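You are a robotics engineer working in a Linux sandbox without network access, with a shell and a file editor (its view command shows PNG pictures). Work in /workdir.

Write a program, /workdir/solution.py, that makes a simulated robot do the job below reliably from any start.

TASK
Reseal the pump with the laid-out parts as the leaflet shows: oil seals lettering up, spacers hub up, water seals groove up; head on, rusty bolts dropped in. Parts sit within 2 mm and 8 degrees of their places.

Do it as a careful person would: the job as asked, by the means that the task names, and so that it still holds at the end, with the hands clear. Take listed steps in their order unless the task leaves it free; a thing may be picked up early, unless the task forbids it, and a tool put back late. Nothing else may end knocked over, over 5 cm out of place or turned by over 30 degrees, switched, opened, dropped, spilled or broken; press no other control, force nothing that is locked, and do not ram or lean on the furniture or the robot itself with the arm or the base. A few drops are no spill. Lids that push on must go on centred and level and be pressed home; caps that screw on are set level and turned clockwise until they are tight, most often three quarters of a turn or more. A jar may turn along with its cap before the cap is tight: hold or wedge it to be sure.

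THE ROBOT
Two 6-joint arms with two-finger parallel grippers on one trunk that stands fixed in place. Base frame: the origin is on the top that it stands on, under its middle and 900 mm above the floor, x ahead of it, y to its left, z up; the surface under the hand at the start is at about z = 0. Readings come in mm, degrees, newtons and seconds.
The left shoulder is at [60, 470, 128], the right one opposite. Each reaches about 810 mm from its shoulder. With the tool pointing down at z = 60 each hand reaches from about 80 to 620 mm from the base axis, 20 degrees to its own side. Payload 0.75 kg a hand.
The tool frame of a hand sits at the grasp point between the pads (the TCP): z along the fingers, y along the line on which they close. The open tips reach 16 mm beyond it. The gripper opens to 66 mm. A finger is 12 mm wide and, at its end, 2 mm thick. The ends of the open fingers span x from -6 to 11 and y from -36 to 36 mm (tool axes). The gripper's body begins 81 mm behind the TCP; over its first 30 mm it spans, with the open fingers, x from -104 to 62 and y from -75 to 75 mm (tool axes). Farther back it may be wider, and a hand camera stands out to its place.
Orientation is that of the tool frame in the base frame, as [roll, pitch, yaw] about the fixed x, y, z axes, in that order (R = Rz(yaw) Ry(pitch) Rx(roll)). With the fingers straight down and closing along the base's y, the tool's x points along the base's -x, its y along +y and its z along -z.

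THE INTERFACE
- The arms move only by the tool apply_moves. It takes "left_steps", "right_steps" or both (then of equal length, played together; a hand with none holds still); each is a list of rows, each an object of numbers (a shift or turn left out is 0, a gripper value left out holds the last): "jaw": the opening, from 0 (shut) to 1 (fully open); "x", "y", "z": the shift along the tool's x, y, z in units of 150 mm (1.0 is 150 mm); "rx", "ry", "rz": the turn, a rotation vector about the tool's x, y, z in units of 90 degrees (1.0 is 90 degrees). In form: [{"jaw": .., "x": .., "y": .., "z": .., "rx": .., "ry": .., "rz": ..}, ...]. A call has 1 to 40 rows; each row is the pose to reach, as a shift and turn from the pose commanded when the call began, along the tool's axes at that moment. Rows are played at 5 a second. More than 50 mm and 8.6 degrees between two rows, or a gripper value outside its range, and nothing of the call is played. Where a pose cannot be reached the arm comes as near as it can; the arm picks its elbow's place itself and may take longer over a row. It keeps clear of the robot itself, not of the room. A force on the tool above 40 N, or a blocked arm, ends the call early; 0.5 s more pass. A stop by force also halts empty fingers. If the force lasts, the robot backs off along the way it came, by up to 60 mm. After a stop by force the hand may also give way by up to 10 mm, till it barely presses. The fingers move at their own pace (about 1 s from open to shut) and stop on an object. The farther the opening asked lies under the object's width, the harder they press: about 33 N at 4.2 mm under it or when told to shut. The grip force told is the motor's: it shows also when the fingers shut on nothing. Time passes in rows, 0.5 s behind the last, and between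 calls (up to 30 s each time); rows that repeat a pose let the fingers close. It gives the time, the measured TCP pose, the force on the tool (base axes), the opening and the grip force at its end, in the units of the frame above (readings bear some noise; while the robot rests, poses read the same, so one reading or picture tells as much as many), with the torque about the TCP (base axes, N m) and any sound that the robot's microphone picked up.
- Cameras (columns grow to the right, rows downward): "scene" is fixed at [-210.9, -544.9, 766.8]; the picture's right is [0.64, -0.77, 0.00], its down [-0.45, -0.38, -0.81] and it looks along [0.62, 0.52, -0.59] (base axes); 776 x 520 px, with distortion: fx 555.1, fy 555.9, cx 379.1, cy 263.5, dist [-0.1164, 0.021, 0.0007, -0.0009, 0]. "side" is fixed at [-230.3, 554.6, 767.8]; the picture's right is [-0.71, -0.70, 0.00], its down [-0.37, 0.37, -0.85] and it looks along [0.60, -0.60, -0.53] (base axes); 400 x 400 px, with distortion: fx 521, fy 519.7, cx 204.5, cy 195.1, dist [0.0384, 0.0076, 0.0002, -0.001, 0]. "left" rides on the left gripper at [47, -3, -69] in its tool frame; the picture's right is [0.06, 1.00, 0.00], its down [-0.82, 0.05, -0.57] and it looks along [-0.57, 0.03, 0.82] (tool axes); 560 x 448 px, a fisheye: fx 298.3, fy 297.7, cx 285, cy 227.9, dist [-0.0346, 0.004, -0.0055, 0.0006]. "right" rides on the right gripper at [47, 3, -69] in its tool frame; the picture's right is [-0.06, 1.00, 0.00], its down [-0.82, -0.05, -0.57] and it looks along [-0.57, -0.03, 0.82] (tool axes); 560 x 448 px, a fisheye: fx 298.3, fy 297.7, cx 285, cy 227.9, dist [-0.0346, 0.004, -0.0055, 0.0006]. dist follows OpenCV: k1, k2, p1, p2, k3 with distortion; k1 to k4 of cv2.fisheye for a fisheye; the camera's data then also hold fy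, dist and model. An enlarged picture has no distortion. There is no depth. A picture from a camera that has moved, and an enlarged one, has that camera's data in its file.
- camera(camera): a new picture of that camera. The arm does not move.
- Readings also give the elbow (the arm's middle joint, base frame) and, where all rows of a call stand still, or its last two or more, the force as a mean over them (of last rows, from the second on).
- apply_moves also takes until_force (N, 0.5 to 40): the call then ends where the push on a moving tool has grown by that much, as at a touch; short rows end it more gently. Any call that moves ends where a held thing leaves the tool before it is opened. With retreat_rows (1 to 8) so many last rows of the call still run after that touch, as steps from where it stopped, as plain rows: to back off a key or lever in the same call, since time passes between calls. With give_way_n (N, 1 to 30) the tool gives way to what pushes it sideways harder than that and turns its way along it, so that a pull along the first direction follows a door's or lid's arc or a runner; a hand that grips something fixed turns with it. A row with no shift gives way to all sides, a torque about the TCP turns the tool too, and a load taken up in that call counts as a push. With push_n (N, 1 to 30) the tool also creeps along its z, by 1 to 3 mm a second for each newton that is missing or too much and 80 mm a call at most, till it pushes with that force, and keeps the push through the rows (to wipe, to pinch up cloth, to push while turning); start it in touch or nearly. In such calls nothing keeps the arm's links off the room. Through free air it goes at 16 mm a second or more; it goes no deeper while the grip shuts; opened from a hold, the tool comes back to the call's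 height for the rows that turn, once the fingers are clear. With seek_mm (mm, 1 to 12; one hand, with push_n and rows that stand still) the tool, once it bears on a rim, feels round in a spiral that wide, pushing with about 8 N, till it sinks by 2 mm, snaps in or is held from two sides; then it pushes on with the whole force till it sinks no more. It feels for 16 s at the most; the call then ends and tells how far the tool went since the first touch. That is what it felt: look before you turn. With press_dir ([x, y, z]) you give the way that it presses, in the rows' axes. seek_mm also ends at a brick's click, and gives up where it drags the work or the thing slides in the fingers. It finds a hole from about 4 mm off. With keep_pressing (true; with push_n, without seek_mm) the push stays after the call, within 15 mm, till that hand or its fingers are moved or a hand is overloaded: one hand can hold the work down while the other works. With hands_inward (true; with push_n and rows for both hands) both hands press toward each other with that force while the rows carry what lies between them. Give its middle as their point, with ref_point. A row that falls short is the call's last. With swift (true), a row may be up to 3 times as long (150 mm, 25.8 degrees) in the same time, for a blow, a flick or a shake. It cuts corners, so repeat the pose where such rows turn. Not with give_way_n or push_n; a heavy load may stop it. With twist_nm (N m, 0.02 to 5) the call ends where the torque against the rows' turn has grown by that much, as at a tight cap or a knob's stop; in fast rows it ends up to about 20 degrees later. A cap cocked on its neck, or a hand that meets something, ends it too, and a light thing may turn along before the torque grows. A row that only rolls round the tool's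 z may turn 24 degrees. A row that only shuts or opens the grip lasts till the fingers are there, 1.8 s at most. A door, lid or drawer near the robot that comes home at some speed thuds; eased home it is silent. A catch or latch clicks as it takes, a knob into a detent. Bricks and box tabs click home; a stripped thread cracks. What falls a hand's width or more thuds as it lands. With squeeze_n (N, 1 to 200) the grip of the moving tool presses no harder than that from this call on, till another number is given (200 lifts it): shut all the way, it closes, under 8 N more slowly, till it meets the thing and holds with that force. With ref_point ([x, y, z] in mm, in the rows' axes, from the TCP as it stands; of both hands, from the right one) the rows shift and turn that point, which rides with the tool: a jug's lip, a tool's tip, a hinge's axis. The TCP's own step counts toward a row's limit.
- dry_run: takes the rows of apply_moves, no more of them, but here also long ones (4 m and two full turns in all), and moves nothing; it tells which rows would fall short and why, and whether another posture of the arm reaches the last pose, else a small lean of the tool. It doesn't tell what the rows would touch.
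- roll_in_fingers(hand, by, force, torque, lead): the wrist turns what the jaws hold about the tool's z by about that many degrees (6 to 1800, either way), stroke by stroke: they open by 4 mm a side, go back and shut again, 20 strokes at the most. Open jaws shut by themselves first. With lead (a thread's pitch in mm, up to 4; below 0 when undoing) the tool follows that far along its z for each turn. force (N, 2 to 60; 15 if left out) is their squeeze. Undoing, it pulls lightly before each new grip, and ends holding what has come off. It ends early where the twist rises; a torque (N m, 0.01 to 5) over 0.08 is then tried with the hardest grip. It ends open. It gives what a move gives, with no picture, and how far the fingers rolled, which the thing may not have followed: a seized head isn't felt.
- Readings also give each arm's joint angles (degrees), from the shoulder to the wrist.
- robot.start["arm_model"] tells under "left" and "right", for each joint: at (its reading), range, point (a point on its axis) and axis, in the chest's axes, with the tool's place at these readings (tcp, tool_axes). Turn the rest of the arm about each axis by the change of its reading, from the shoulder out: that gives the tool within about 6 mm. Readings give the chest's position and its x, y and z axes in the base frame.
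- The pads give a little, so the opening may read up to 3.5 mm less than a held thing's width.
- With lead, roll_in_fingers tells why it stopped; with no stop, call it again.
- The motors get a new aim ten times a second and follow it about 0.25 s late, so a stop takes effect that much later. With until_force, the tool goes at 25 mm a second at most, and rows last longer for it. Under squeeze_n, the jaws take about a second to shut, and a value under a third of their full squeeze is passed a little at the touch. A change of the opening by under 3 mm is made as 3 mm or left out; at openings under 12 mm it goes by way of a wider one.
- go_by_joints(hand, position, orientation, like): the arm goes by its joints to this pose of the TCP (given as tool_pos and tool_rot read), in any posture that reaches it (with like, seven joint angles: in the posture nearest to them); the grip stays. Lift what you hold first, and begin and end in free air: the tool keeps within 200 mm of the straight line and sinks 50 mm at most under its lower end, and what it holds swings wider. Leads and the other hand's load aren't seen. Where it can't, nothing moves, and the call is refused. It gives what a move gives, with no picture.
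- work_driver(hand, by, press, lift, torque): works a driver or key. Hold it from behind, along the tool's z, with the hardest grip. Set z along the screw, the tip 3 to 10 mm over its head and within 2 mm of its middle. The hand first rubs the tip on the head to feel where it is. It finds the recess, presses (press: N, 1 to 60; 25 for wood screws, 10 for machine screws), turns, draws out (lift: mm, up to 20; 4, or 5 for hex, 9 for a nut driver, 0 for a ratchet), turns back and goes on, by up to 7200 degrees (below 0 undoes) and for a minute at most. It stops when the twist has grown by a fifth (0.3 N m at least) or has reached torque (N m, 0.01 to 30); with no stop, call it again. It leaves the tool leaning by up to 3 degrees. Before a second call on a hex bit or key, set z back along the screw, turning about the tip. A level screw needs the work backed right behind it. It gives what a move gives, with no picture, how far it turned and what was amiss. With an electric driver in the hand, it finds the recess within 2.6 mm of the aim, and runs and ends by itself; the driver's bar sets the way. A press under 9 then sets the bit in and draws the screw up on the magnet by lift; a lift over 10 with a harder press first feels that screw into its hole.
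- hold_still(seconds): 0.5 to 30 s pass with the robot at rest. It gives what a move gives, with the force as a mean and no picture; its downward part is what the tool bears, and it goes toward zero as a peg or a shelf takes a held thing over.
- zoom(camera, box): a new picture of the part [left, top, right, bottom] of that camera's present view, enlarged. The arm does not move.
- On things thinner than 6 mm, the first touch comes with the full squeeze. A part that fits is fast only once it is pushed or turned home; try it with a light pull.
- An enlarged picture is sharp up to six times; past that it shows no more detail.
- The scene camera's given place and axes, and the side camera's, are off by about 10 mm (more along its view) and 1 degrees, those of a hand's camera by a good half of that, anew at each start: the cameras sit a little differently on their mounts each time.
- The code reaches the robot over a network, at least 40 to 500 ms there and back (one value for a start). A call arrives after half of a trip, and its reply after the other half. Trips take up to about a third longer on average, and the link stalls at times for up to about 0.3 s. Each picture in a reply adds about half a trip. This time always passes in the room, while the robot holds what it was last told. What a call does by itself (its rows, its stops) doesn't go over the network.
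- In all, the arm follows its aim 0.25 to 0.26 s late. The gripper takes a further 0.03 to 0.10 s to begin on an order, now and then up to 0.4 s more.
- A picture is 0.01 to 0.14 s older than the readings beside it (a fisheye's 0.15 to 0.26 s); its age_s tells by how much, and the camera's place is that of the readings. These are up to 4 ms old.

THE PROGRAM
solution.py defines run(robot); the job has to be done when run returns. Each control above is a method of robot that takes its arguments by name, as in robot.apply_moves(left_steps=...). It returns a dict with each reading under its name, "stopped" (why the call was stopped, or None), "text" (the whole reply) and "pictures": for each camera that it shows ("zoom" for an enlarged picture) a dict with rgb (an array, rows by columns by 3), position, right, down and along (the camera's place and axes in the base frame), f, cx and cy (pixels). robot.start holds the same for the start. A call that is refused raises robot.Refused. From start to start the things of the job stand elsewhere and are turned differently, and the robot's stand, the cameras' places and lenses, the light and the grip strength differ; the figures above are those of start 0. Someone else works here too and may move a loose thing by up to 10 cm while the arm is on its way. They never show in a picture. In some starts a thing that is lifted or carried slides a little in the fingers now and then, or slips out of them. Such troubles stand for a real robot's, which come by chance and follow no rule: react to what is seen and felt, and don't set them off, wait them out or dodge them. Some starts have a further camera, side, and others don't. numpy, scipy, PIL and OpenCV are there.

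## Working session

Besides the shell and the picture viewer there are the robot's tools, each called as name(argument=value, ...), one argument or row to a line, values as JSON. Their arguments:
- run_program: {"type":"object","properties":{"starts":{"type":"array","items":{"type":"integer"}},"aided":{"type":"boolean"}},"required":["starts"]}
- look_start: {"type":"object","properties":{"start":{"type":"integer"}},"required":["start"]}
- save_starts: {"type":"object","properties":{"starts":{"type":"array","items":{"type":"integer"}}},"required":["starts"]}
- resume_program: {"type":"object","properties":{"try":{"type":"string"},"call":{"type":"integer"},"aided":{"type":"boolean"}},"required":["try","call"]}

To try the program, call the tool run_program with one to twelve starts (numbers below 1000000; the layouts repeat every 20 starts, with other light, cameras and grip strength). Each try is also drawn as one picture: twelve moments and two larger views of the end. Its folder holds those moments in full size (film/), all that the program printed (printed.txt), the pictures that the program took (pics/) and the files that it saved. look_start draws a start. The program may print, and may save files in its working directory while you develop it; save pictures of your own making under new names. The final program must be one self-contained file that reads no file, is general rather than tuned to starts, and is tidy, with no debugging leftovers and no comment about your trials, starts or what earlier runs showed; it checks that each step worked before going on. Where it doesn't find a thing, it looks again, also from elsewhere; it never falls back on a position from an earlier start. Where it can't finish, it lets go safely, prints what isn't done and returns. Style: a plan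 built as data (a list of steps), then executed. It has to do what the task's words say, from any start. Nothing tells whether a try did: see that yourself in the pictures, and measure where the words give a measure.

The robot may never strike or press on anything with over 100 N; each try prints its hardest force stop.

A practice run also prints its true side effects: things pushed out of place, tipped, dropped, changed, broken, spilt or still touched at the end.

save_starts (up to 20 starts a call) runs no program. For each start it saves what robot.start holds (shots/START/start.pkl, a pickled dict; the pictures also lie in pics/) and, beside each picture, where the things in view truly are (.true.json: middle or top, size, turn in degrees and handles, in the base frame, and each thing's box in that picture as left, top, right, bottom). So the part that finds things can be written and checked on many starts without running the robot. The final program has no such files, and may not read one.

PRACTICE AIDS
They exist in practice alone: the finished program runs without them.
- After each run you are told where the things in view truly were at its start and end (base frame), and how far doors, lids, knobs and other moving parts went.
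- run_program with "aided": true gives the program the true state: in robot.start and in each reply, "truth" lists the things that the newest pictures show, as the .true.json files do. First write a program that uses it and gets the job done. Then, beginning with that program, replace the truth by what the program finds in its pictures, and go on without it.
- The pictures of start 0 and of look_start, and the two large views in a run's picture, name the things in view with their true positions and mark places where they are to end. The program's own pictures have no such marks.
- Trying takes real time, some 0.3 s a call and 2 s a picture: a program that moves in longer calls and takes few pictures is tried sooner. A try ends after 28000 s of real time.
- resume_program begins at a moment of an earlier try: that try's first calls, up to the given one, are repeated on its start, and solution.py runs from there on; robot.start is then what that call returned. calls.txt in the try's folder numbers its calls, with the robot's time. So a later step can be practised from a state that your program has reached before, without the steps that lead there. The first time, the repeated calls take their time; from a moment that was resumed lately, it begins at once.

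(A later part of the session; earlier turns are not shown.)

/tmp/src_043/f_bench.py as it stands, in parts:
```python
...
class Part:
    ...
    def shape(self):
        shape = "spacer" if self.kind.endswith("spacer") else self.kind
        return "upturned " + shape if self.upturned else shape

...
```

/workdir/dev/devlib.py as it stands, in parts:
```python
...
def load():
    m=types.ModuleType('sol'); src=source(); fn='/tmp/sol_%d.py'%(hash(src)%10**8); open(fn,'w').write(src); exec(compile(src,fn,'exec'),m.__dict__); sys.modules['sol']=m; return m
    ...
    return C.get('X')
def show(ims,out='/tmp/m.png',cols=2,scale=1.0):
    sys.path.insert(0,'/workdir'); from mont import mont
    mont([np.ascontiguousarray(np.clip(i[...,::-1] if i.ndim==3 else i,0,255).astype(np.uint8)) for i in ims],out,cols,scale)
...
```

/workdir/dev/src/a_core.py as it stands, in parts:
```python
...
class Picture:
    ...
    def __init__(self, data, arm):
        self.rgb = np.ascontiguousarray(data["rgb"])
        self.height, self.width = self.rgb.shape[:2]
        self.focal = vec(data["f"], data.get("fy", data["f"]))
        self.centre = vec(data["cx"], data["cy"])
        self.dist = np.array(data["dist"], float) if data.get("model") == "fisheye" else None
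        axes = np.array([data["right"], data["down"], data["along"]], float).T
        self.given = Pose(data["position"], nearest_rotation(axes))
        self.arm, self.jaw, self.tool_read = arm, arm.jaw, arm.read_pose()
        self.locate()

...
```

View /tmp/sheet103.png

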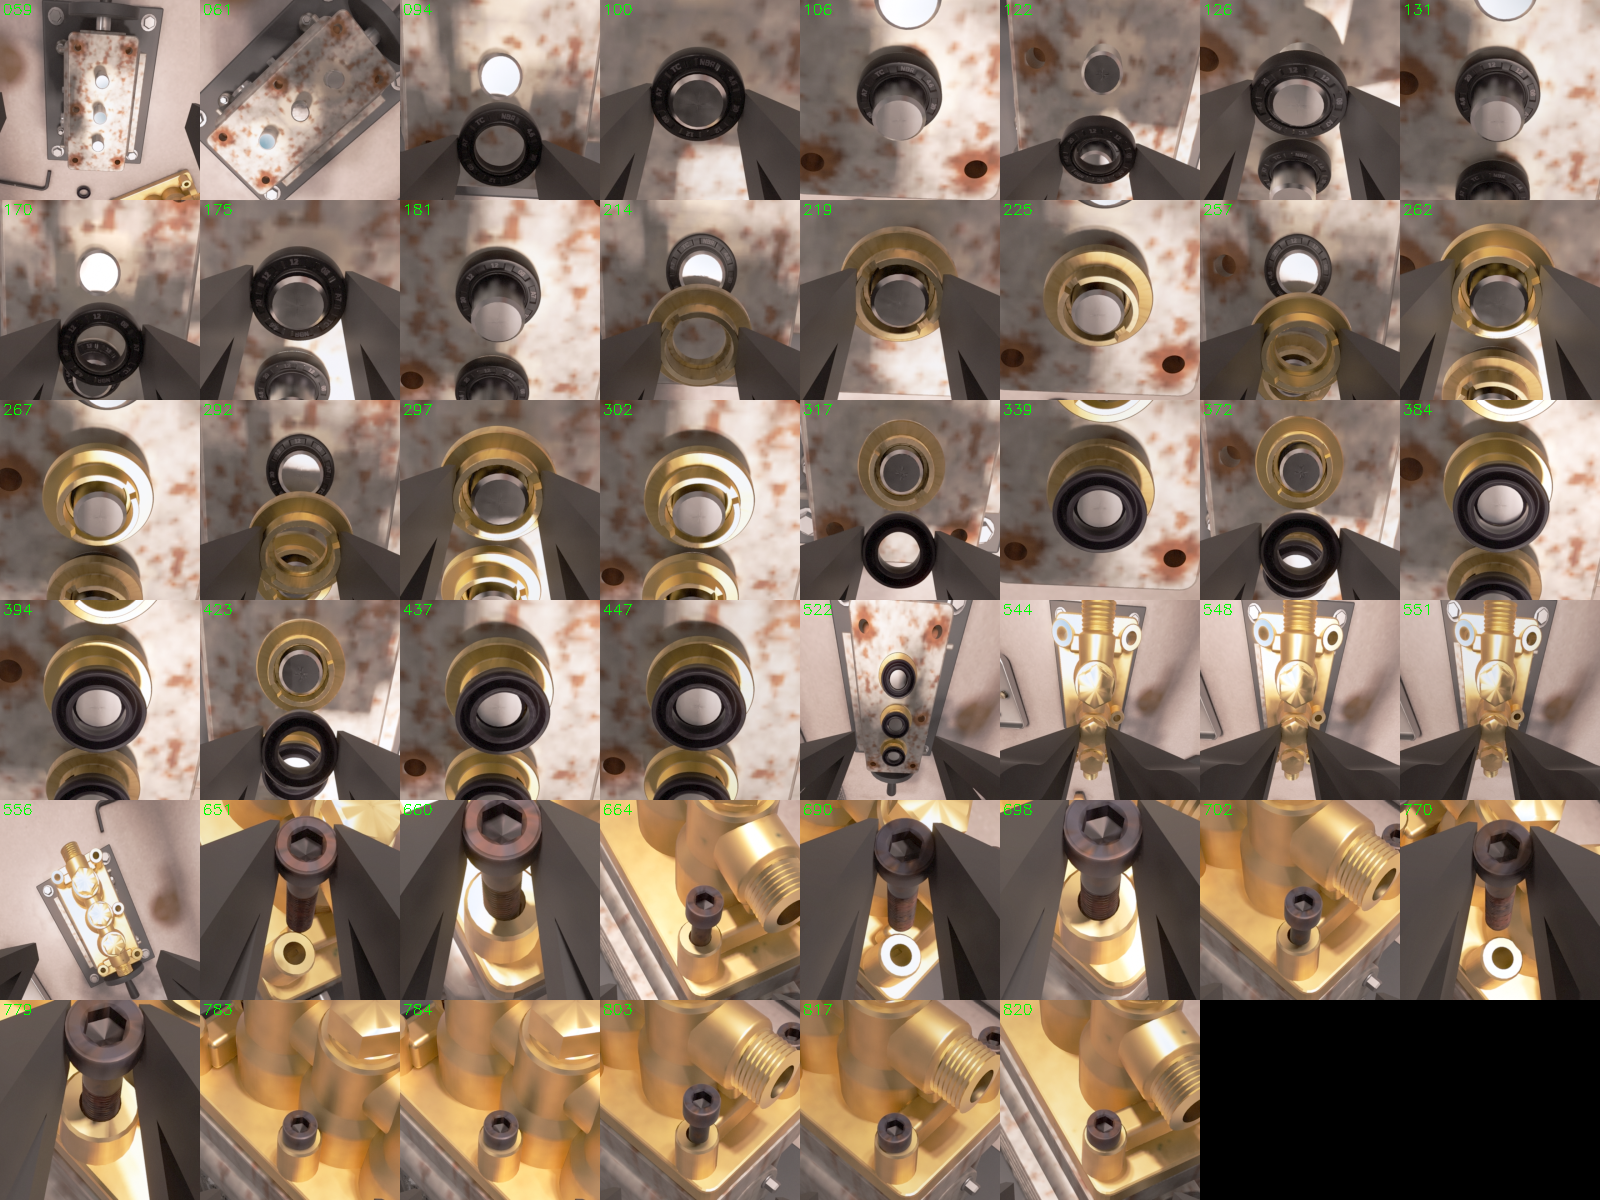

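View /tmp/sheet98.png

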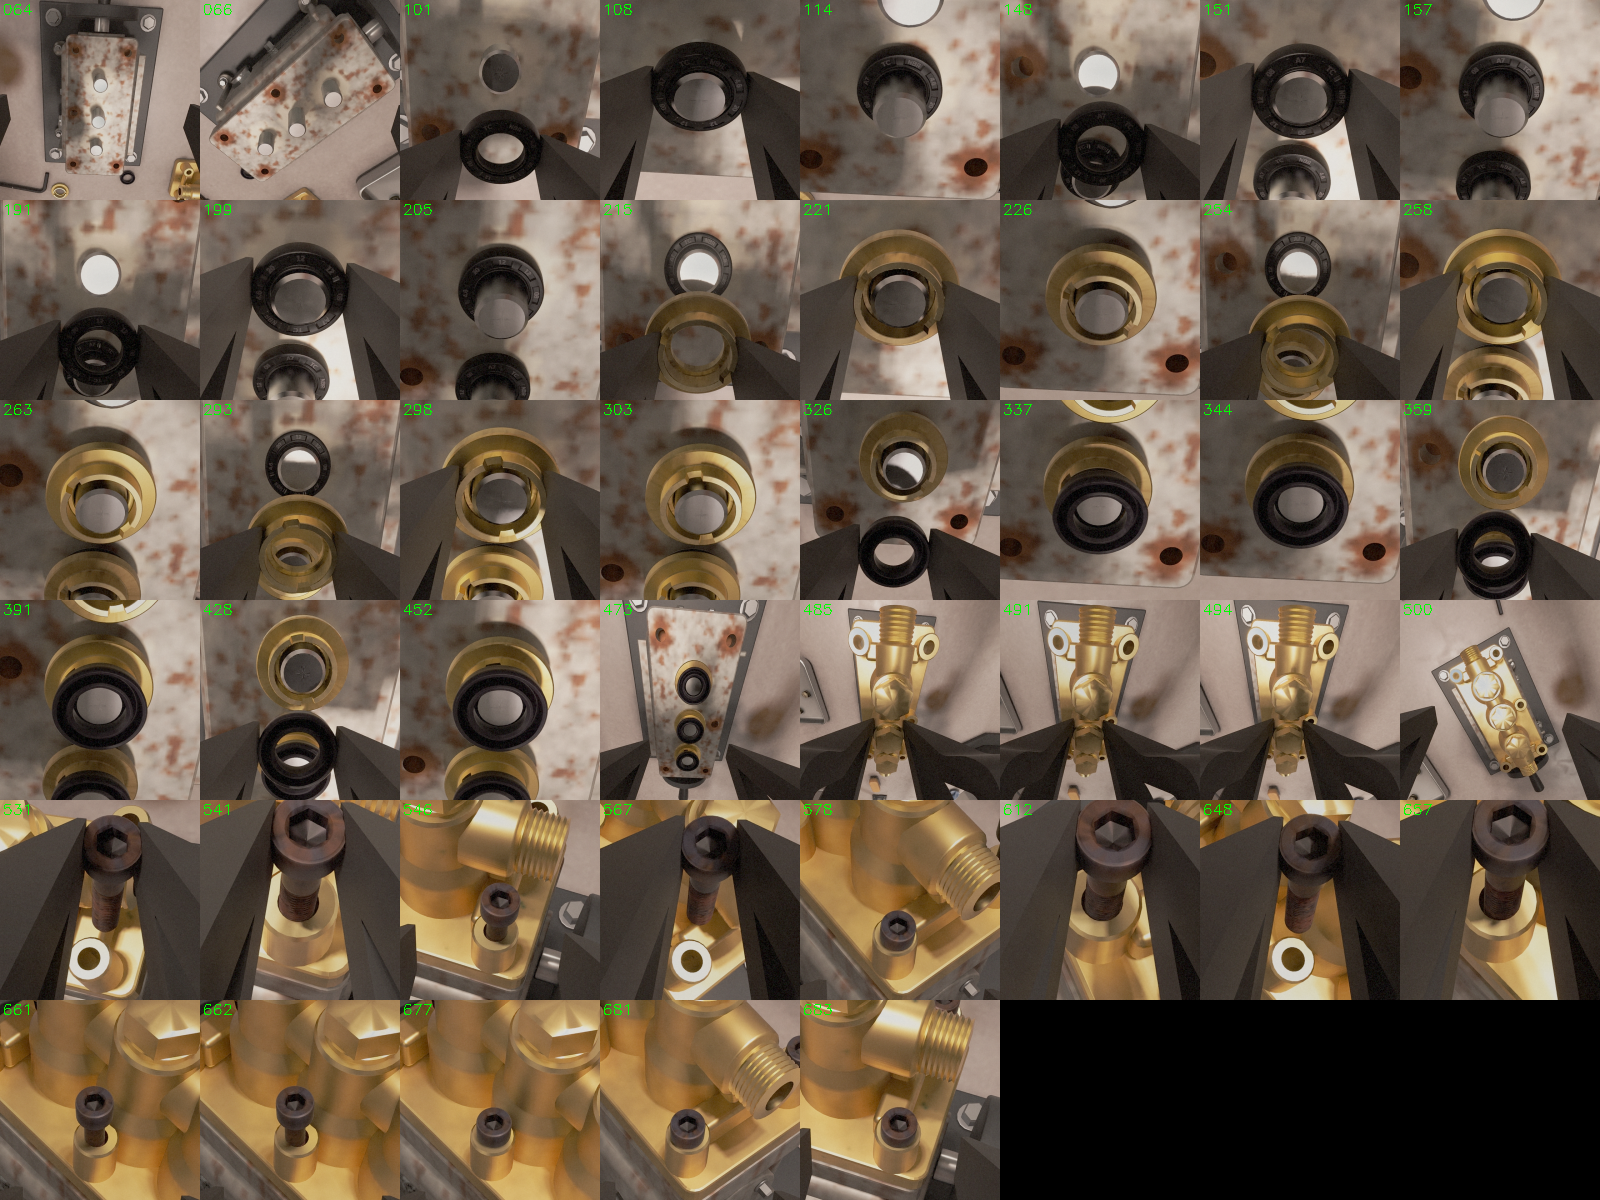

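View /tmp/sheet99.png

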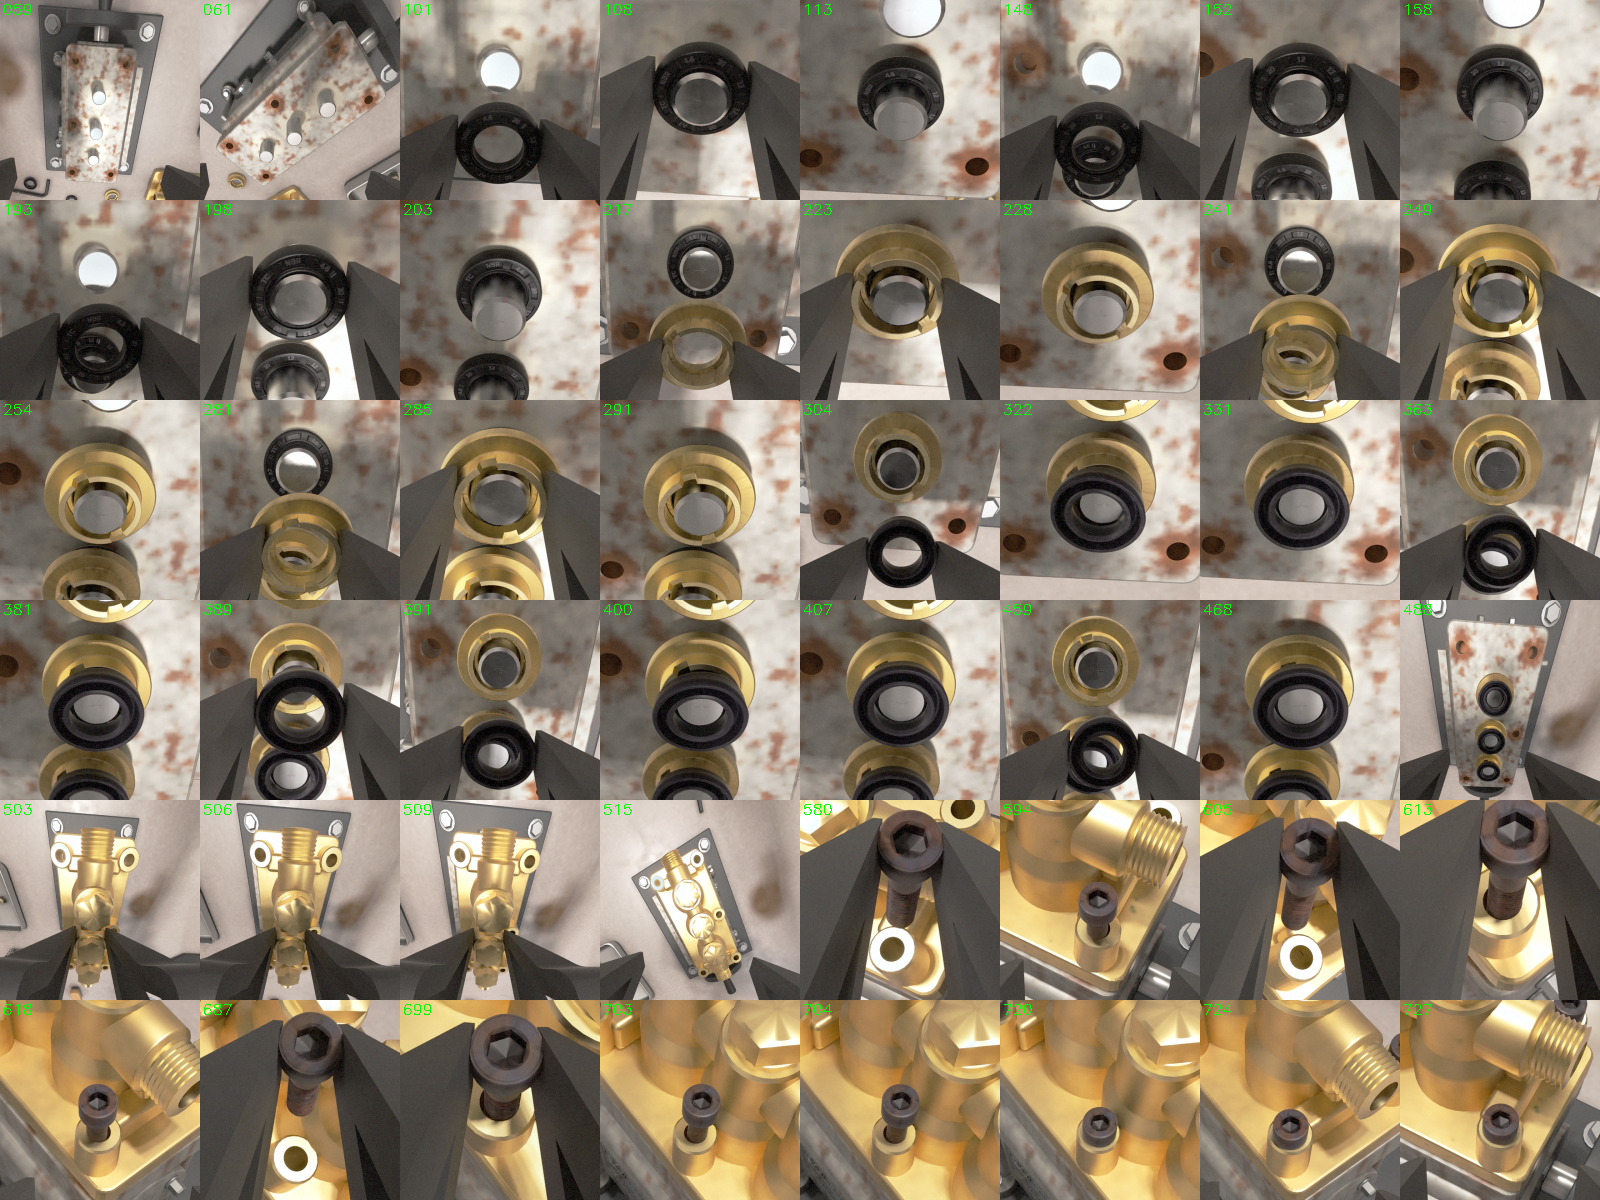

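```bash
cd /workdir; cat > /tmp/t14.py <<'EOF'
import json,glob,cv2,numpy as np,sys
Y={91:210,93:260,94:310,95:210,96:210,97:260,100:210,101:210,102:210}
rows=[]
for s in Y:
    seats={}
    for f in sorted(glob.glob(f'runs/043_start{s}/pics/*_zoom.json')):
        c=json.load(open(f)); im=cv2.imread(f[:-4]+'png'); h,w=im.shape[:2]
        ray=np.array(c['along'])+np.array(c['right'])*(w/2-c['cx'])/c['f']+np.array(c['down'])*(h/2-c['cy'])/c['f']
        p=np.array(c['position'])
        if p[2]<120: continue
        hit=p+ray*(92-p[2])/ray[2]
        if abs(hit[0]-390)<16 and abs(hit[1]-Y[s])<55:
            g=im.astype(float); fingers=max(g[-h//10:,:w//12].mean(),g[-h//10:,-w//12:].mean())<32
            if not fingers and w/c['f']<0.6:
                t=cv2.resize((255*(im/255.)**0.55).astype(np.uint8)[h//10:-h//10,w//10:-w//10],(130,130),interpolation=cv2.INTER_AREA)
                cv2.putText(t,'%d:%s'%(s,f.split('/')[-1][:3]),(2,12),0,0.4,(0,255,0),1); seats[f]=t
    o=list(seats.values())[:15]; print(s,len(seats)); o+=[np.zeros((130,130,3),np.uint8)]*(15-len(o)); rows.append(np.hstack(o))
cv2.imwrite('/tmp/m.png',np.vstack(rows))
EOF
python /tmp/t14.py; for s in 91 93 94 95 96 97 98 99 100 101 102 103; do echo $s $(awk '{$1=$2=$3="";print}' runs/043_start$s/calls.txt | sort | uniq -c | tr -s ' \n' ' '); done
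```

```text
91 20
93 22
94 23
95 21
96 28
97 24
100 23
101 23
102 20
91 551 apply_moves 40 camera 2 go_by_joints 110 zoom
93 508 apply_moves 20 camera 8 go_by_joints 101 zoom
94 487 apply_moves 20 camera 2 go_by_joints 98 zoom
95 483 apply_moves 20 camera 2 go_by_joints 98 zoom
96 501 apply_moves 20 camera 4 go_by_joints 102 zoom
97 452 apply_moves 20 camera 3 go_by_joints 94 zoom
98 505 apply_moves 20 camera 3 go_by_joints 98 zoom
99 546 apply_moves 20 camera 3 go_by_joints 105 zoom
100 492 apply_moves 40 camera 4 go_by_joints 98 zoom
101 561 apply_moves 40 camera 2 go_by_joints 113 zoom
102 575 apply_moves 20 camera 2 go_by_joints 116 zoom
103 593 apply_moves 60 camera 5 go_by_joints 107 zoom
```

View /tmp/m.png

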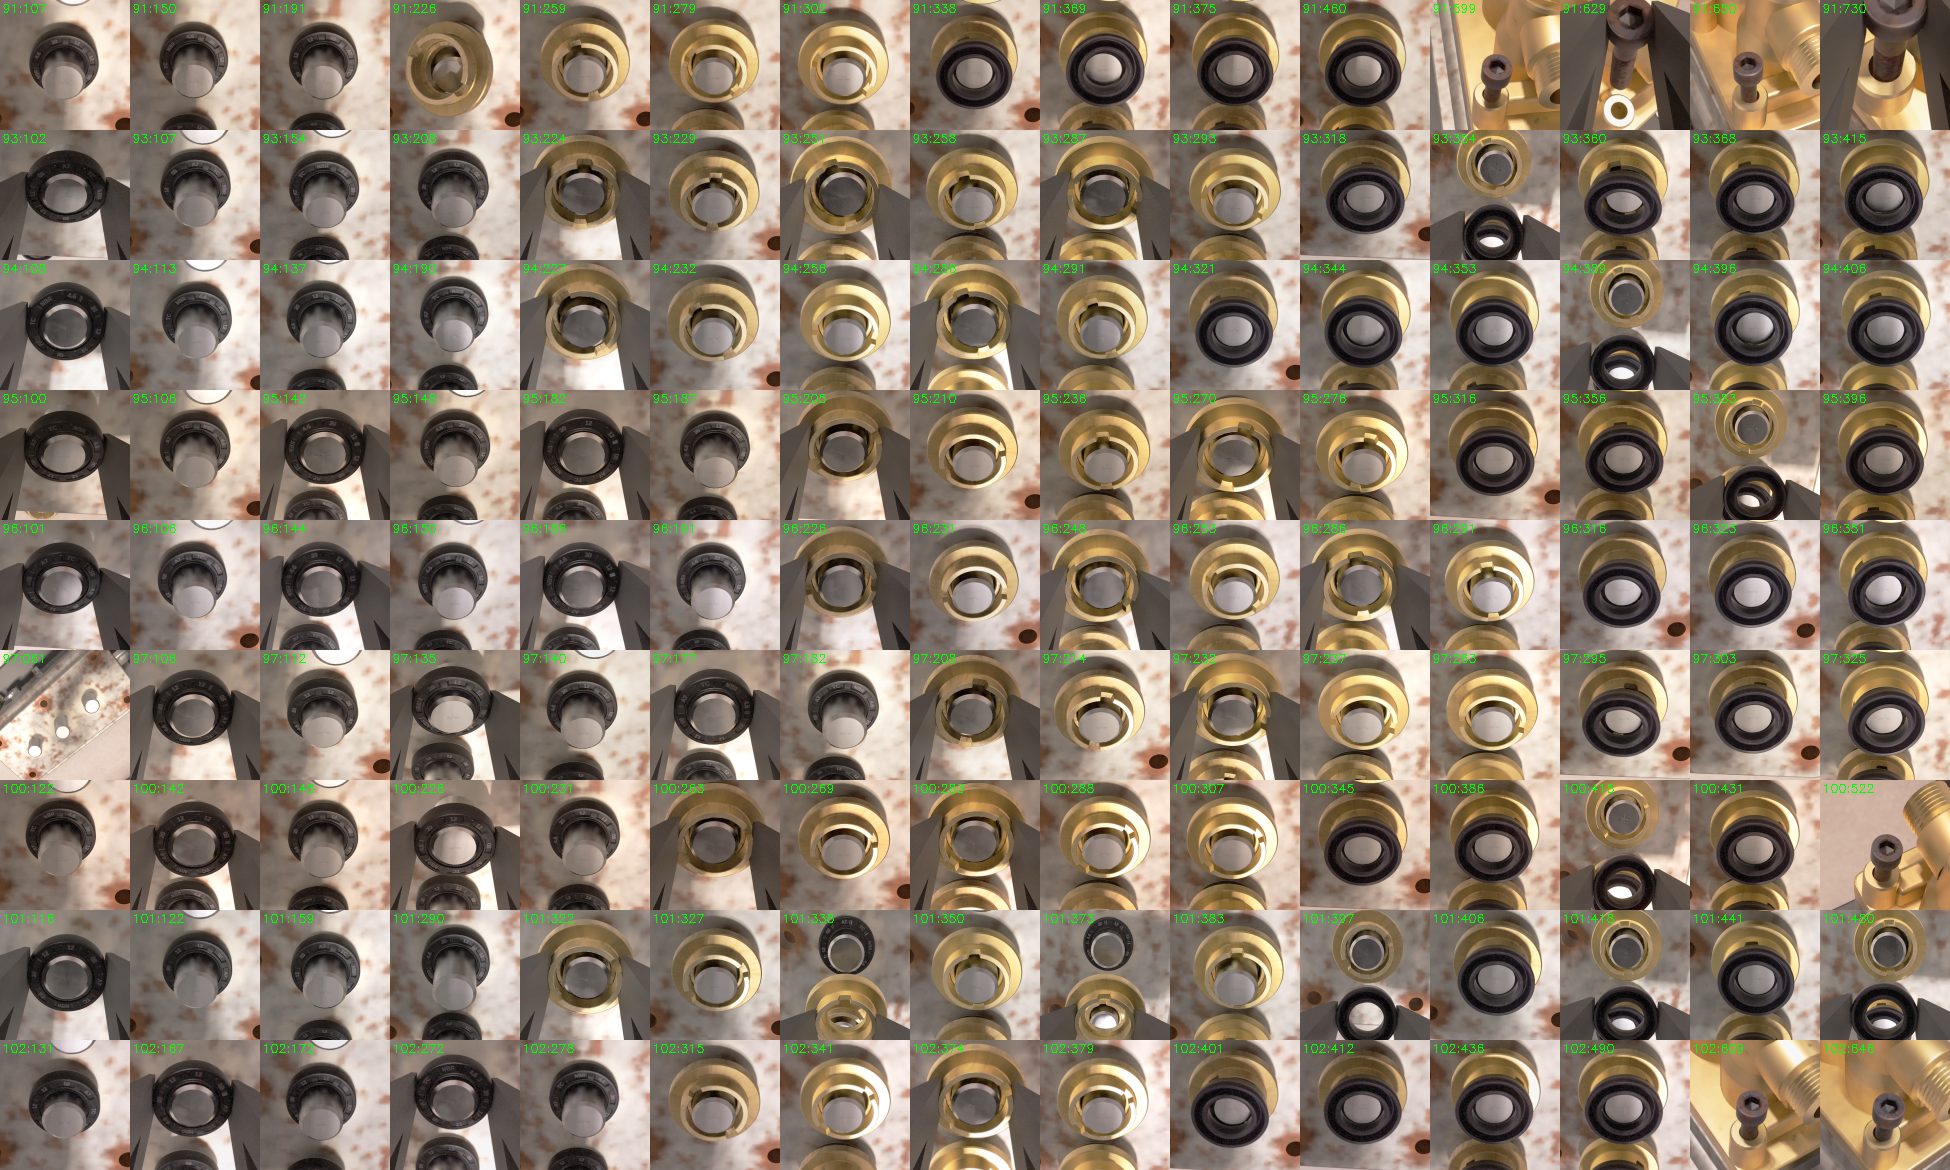

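```bash
cd /workdir; cat > /tmp/t15.py <<'EOF'
import json,glob,cv2,numpy as np,os
def tile(s,f,n=190):
    im=cv2.imread(f); h,w=im.shape[:2]; k=n/max(h,w); im=cv2.resize((255*(im/255.)**0.6).astype(np.uint8),(int(w*k),int(h*k)),interpolation=cv2.INTER_AREA)
    t=np.zeros((n,n,3),np.uint8); t[:im.shape[0],:im.shape[1]]=im[:n,:n]; cv2.putText(t,'%d:%s'%(s,os.path.basename(f)[:3]),(2,14),0,0.5,(0,255,0),1); return t
rows=[]
def row(s,fs): o=[tile(s,f) for f in fs][-9:]; rows.append(np.hstack(o+[np.zeros_like(o[0])]*(9-len(o))))
for s in (100,101,103):
    F=sorted(glob.glob(f'runs/043_start{s}/pics/*.png')); F=[f for f in F if not os.path.basename(f).startswith('000')]
    cams=[i for i,f in enumerate(F) if 'zoom' not in f]
    for k in range(20,len(cams),20): row(s,F[cams[k]-9:cams[k]])
for s,a,b in ((96,351,440),(97,325,420),(101,441,520)):
    o=[]
    for f in sorted(glob.glob(f'runs/043_start{s}/pics/*_zoom.png')):
        c=json.load(open(f[:-3]+'json'))
        if a<=int(os.path.basename(f)[:3])<=b and c['position'][2]>150 and abs(c['position'][0]-390)<50: o.append(f)
    row(s,o)
cv2.imwrite('/tmp/m.png',np.vstack(rows))
EOF
python /tmp/t15.py; cmp solution.py runs/043_start103/solution.py && echo same file
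```

```text
same file
```

View /tmp/m.png

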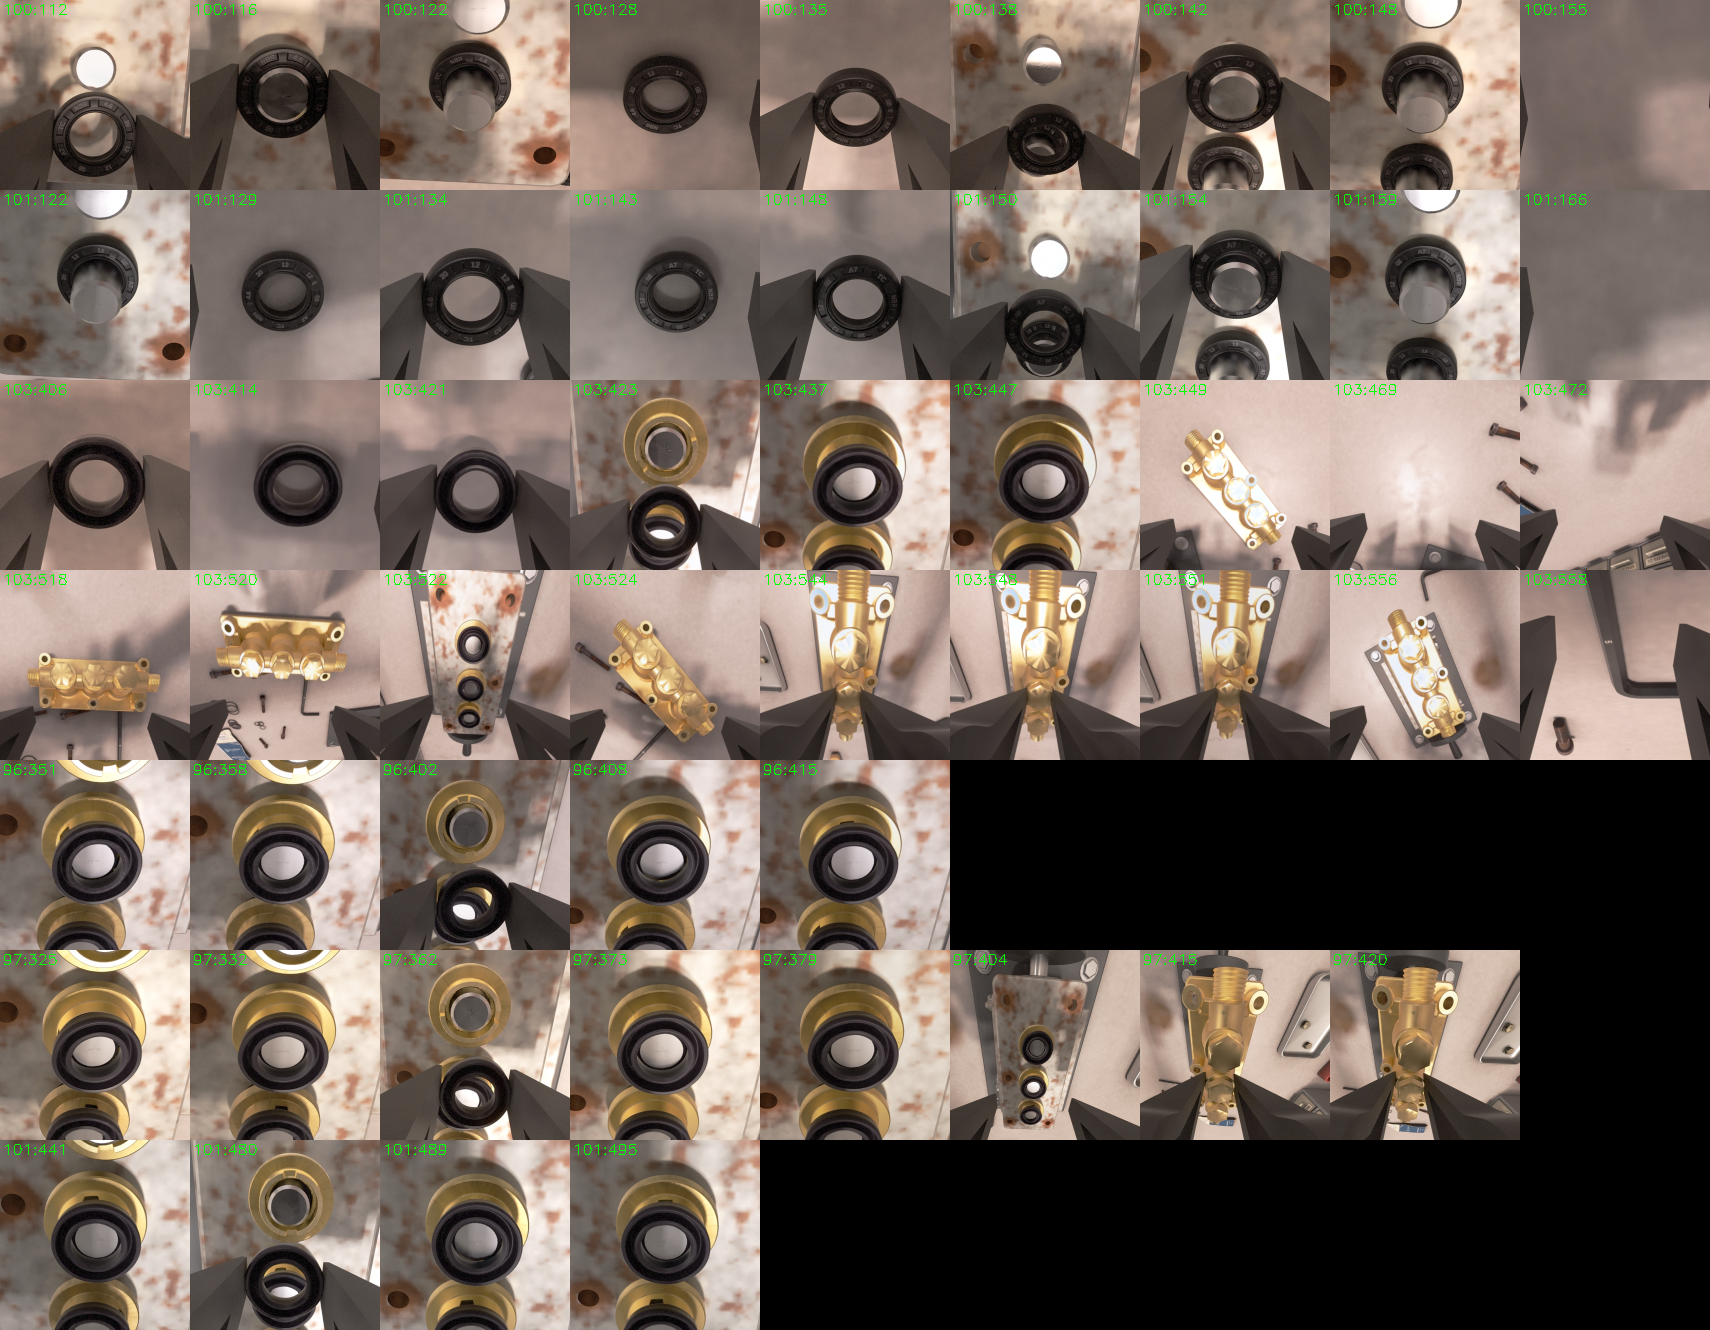

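```bash
cd /workdir; python - <<'EOF'
import json,numpy as np,cv2
ims=[]
for n in (449,469,472,518,520,524):
    f=f'runs/043_start103/pics/{n}_zoom'; c=json.load(open(f+'.json')); im=cv2.imread(f+'.png'); h,w=im.shape[:2]
    ray=np.array(c['along'])+np.array(c['right'])*(w/2-c['cx'])/c['f']+np.array(c['down'])*(h/2-c['cy'])/c['f']
    p=np.array(c['position']); print(n,np.round(p+ray*(24-p[2])/ray[2]))
    ims.append(cv2.resize(im,(450,450)))
cv2.imwrite('/tmp/m.png',np.vstack([np.hstack(ims[:3]),np.hstack(ims[3:])]))
EOF
sed -n 415,445p runs/043_start103/calls.txt | tr '\n' ';'; sed -n '/def hop/,/def [a-gi-z]/p' dev/src/j_head.py
```

```text
449 [504.  44.  24.]
469 [489.  27.  24.]
472 [488.  40.  24.]
518 [165.  50.  24.]
520 [196.  45.  24.]
524 [168.  28.  24.]
415 885.0 s go_by_joints;416 886.1 s apply_moves;417 887.9 s apply_moves;418 889.6 s apply_moves;419 890.6 s go_by_joints;420 895.8 s apply_moves;421 896.0 s zoom;422 903.3 s apply_moves;423 904.6 s apply_moves;424 904.9 s zoom;425 909.6 s apply_moves;426 913.4 s apply_moves;427 913.7 s camera;428 917.8 s apply_moves;429 918.0 s camera;430 921.3 s apply_moves;431 921.5 s camera;432 926.5 s apply_moves;433 926.7 s camera;434 930.4 s apply_moves;435 930.6 s camera;436 934.8 s apply_moves;437 935.0 s camera;438 937.9 s apply_moves;439 938.1 s camera;440 942.3 s apply_moves;441 942.5 s camera;442 946.2 s apply_moves;443 946.5 s camera;444 952.5 s apply_moves;445 952.8 s camera;    def hops(self, part):
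        """Arms, grasps, and turns of waist and hand that bring the head to a free spot nearer by, with their costs."""
        room, clearance, home = self.bench.room(part), Clearance(self.bench, 42, part), self.left.kin.shoulder
        turns = np.array(list(product(range(-60, 61, 4), range(-160, 161, 10))))
        by_waist, by_both = (np.array([rot_z(waist + k * twist).T for waist, twist in turns]) for k in (0, 1))
        options = []
        for side, lean, askew, roll in product((-90, 90), range(-54, -11, 7), (-7, 0, 7), (-8, 0, 8)):
            grasp = tower_grasp(side, lean, askew, roll)
            pose = part.pose @ grasp
            if not closes_on_tower(grasp) or clearance.cost(pose) > 0:
                continue
            for arm in self.arms:
                q = arm.joints(pose)
                if arm.margin(q) < 3 or q[ELBOW] < 36:
                    continue
                wrist = pose(-arm.kin.hand * UP)
                plate = (((wrist - arm.kin.shoulder) @ by_waist)[:, None] + (part.pose(PLATE) - wrist) @ by_both
                         + arm.kin.shoulder)
                reach, gap = radial(plate.mean(1) - home), self.bench.under(room, plate).min(1)
                cost = (np.maximum(0, reach - 400) * 0.3 + np.maximum(0, 16 - gap) * 2 + np.abs(turns) @ (0.1, 0.04)
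                        + 1.5 * max(0, 66 - q[ELBOW]) + 0.2 * abs(lean) + 0.5 * abs(askew) + 0.9 * abs(roll))
                nearer = reach < radial(part.pose.p - home) - 30
                options += [(cost[k], arm, grasp, *turns[k]) for k in np.flatnonzero(nearer & (gap > 7))]
        return sorted(options, key=lambda option: option[0])

    def plan_hop(self, part):
    def hop(self, part):
        """Far out the shoulder cannot lift the head, but it can hold still while the other joints move it."""
        arm, grasp, rise, waist, twist = self.plan_hop(part)
        note("hop", arm.hand, rise, waist, twist, arm.joints(part.pose @ grasp))
        self.close_on_tower(part, arm, grasp)
        start, level, arm.load = arm.true_pose(), part.pose.p[2], HEAD_WEIGHT

        def height():
            return (arm.true_pose() @ part.hold).p[2] - level

        for _ in range(8):
            if not holds_tower(arm):
                break
            if height() < rise - 5:
                arm.move(swung(arm, arm.true_pose(), rise - height() + 1, 0, 0), pace=5, rest=2)
                note("lifted", height(), arm.q, arm.reading[arm.hand + "_ft_force"], arm.jaw)
                continue
            arm.relax()
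            here = arm.true_pose()
            wrists = [pose(-arm.kin.hand * UP) - arm.kin.shoulder for pose in (start, here)]
            waist_left = waist - wrap(heading(wrists[1]) - heading(wrists[0]))
            twist_left = wrap(waist + twist - waist_left - turn_of(here.rot @ start.rot.T)[2])
            count = 3 + int(max(abs(waist_left + twist_left) / 3.5, abs(twist_left) / 3.5, abs(waist_left)))
            eased = (1 - np.cos(np.linspace(0, math.pi, count)[1:])) / 2
            stopped = arm.move(*[swung(arm, here, 0, waist_left * t, twist_left * t) for t in eased], rest=2)
            note("swung", (arm.true_pose() @ part.hold).p, arm.q, arm.reading[arm.hand + "_ft_force"], arm.jaw)
            if not stopped:
                break
        if is_empty(arm):
            return self.set_head_back(part, arm)
        for _ in range(8):
            before = height()
            arm.rise(-before - 5, 4, rest=2)
            note("set down", height(), arm.q, arm.reading[arm.hand + "_ft_force"], arm.jaw, arm.reading["time"])
            if not 3 < height() < before - 3:
                break
        self.let_go_of_head(part, arm)
        part.pose.p[2] = level

    def sight_pump(self, grasp):
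```

View /tmp/m.png

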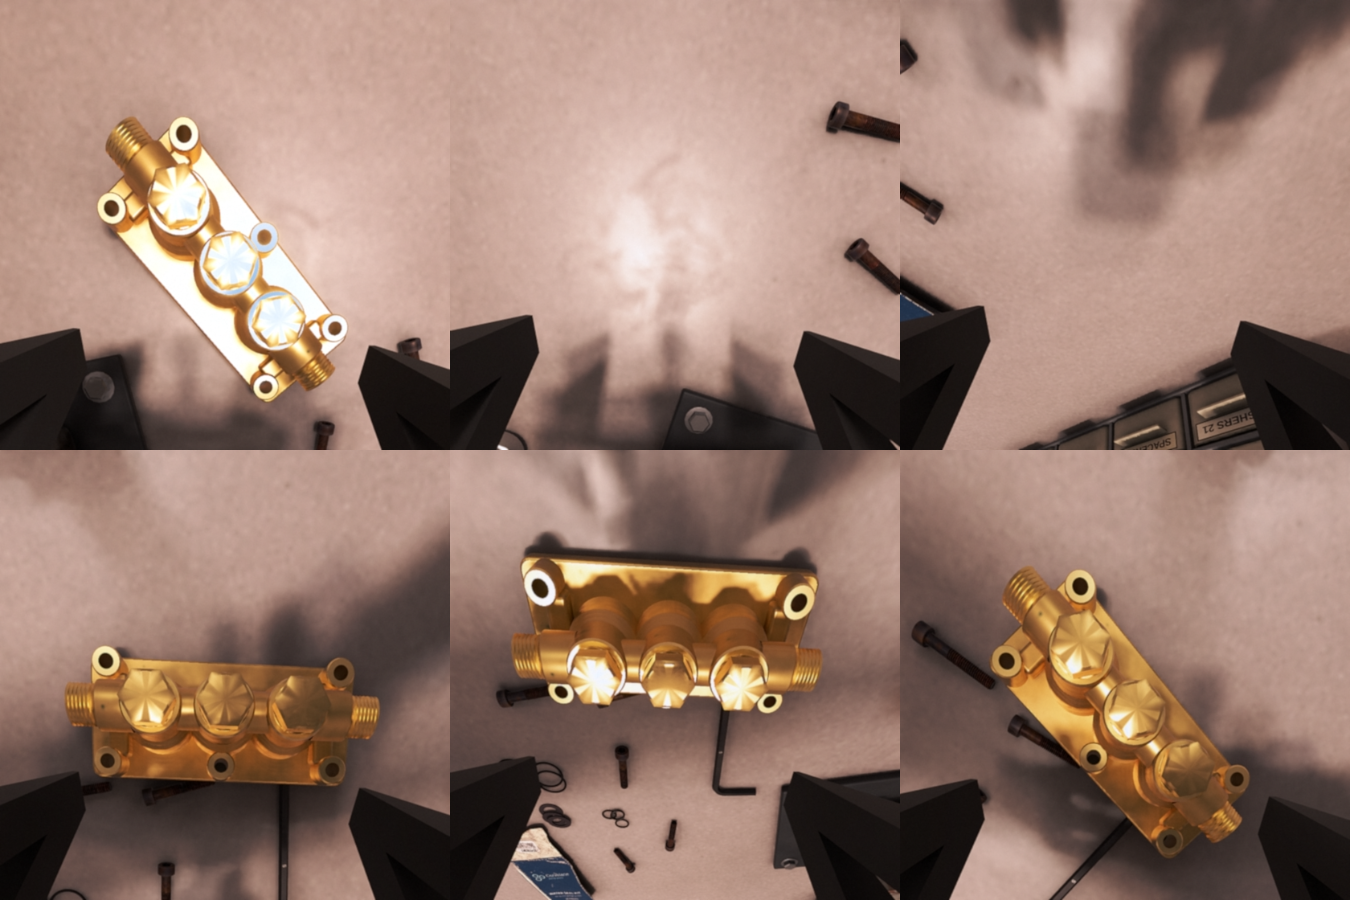

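View /workdir/runs/043_start103/film.png

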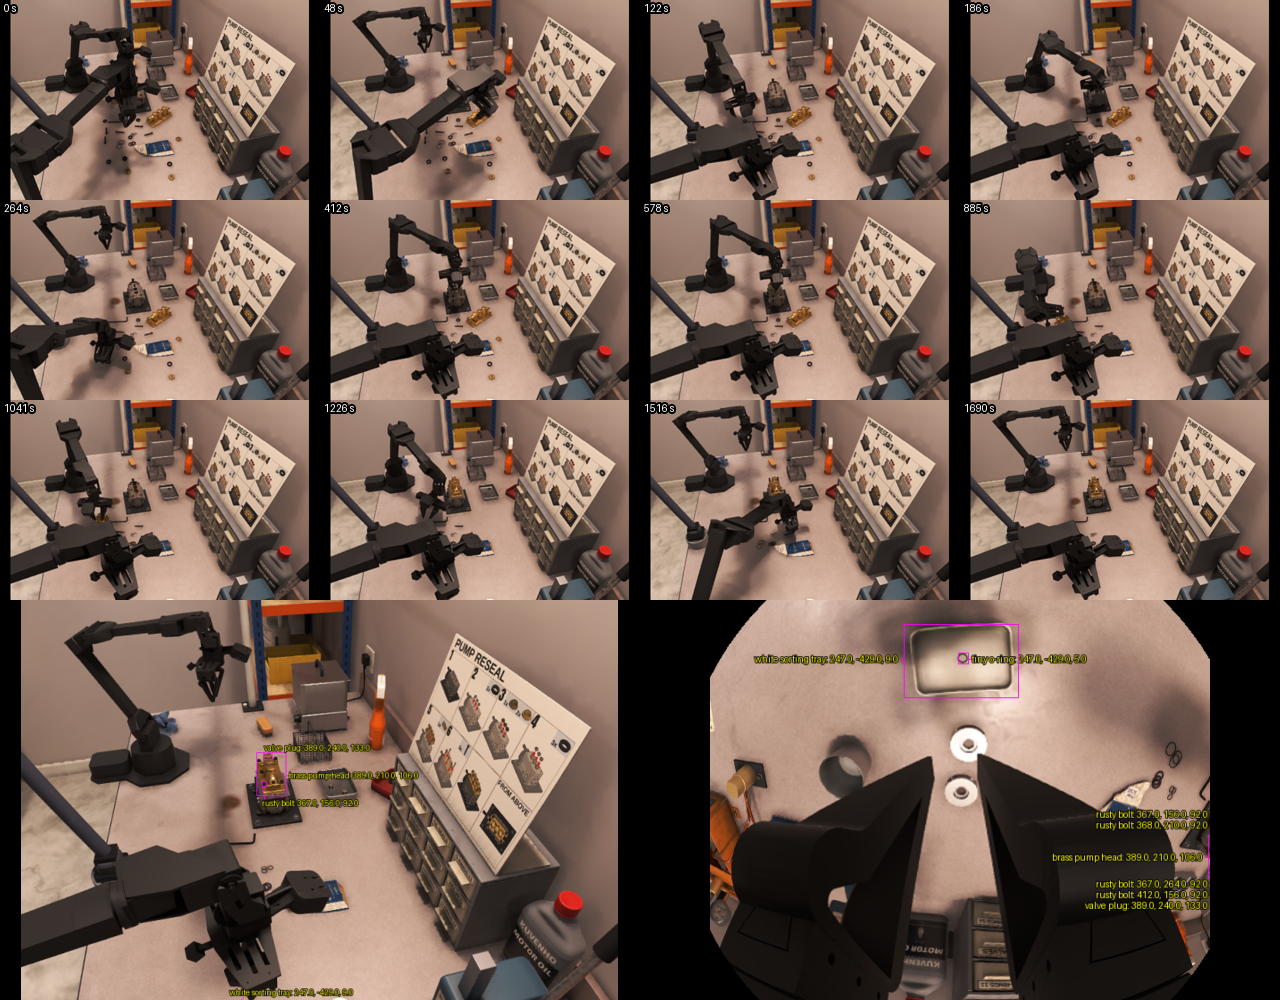

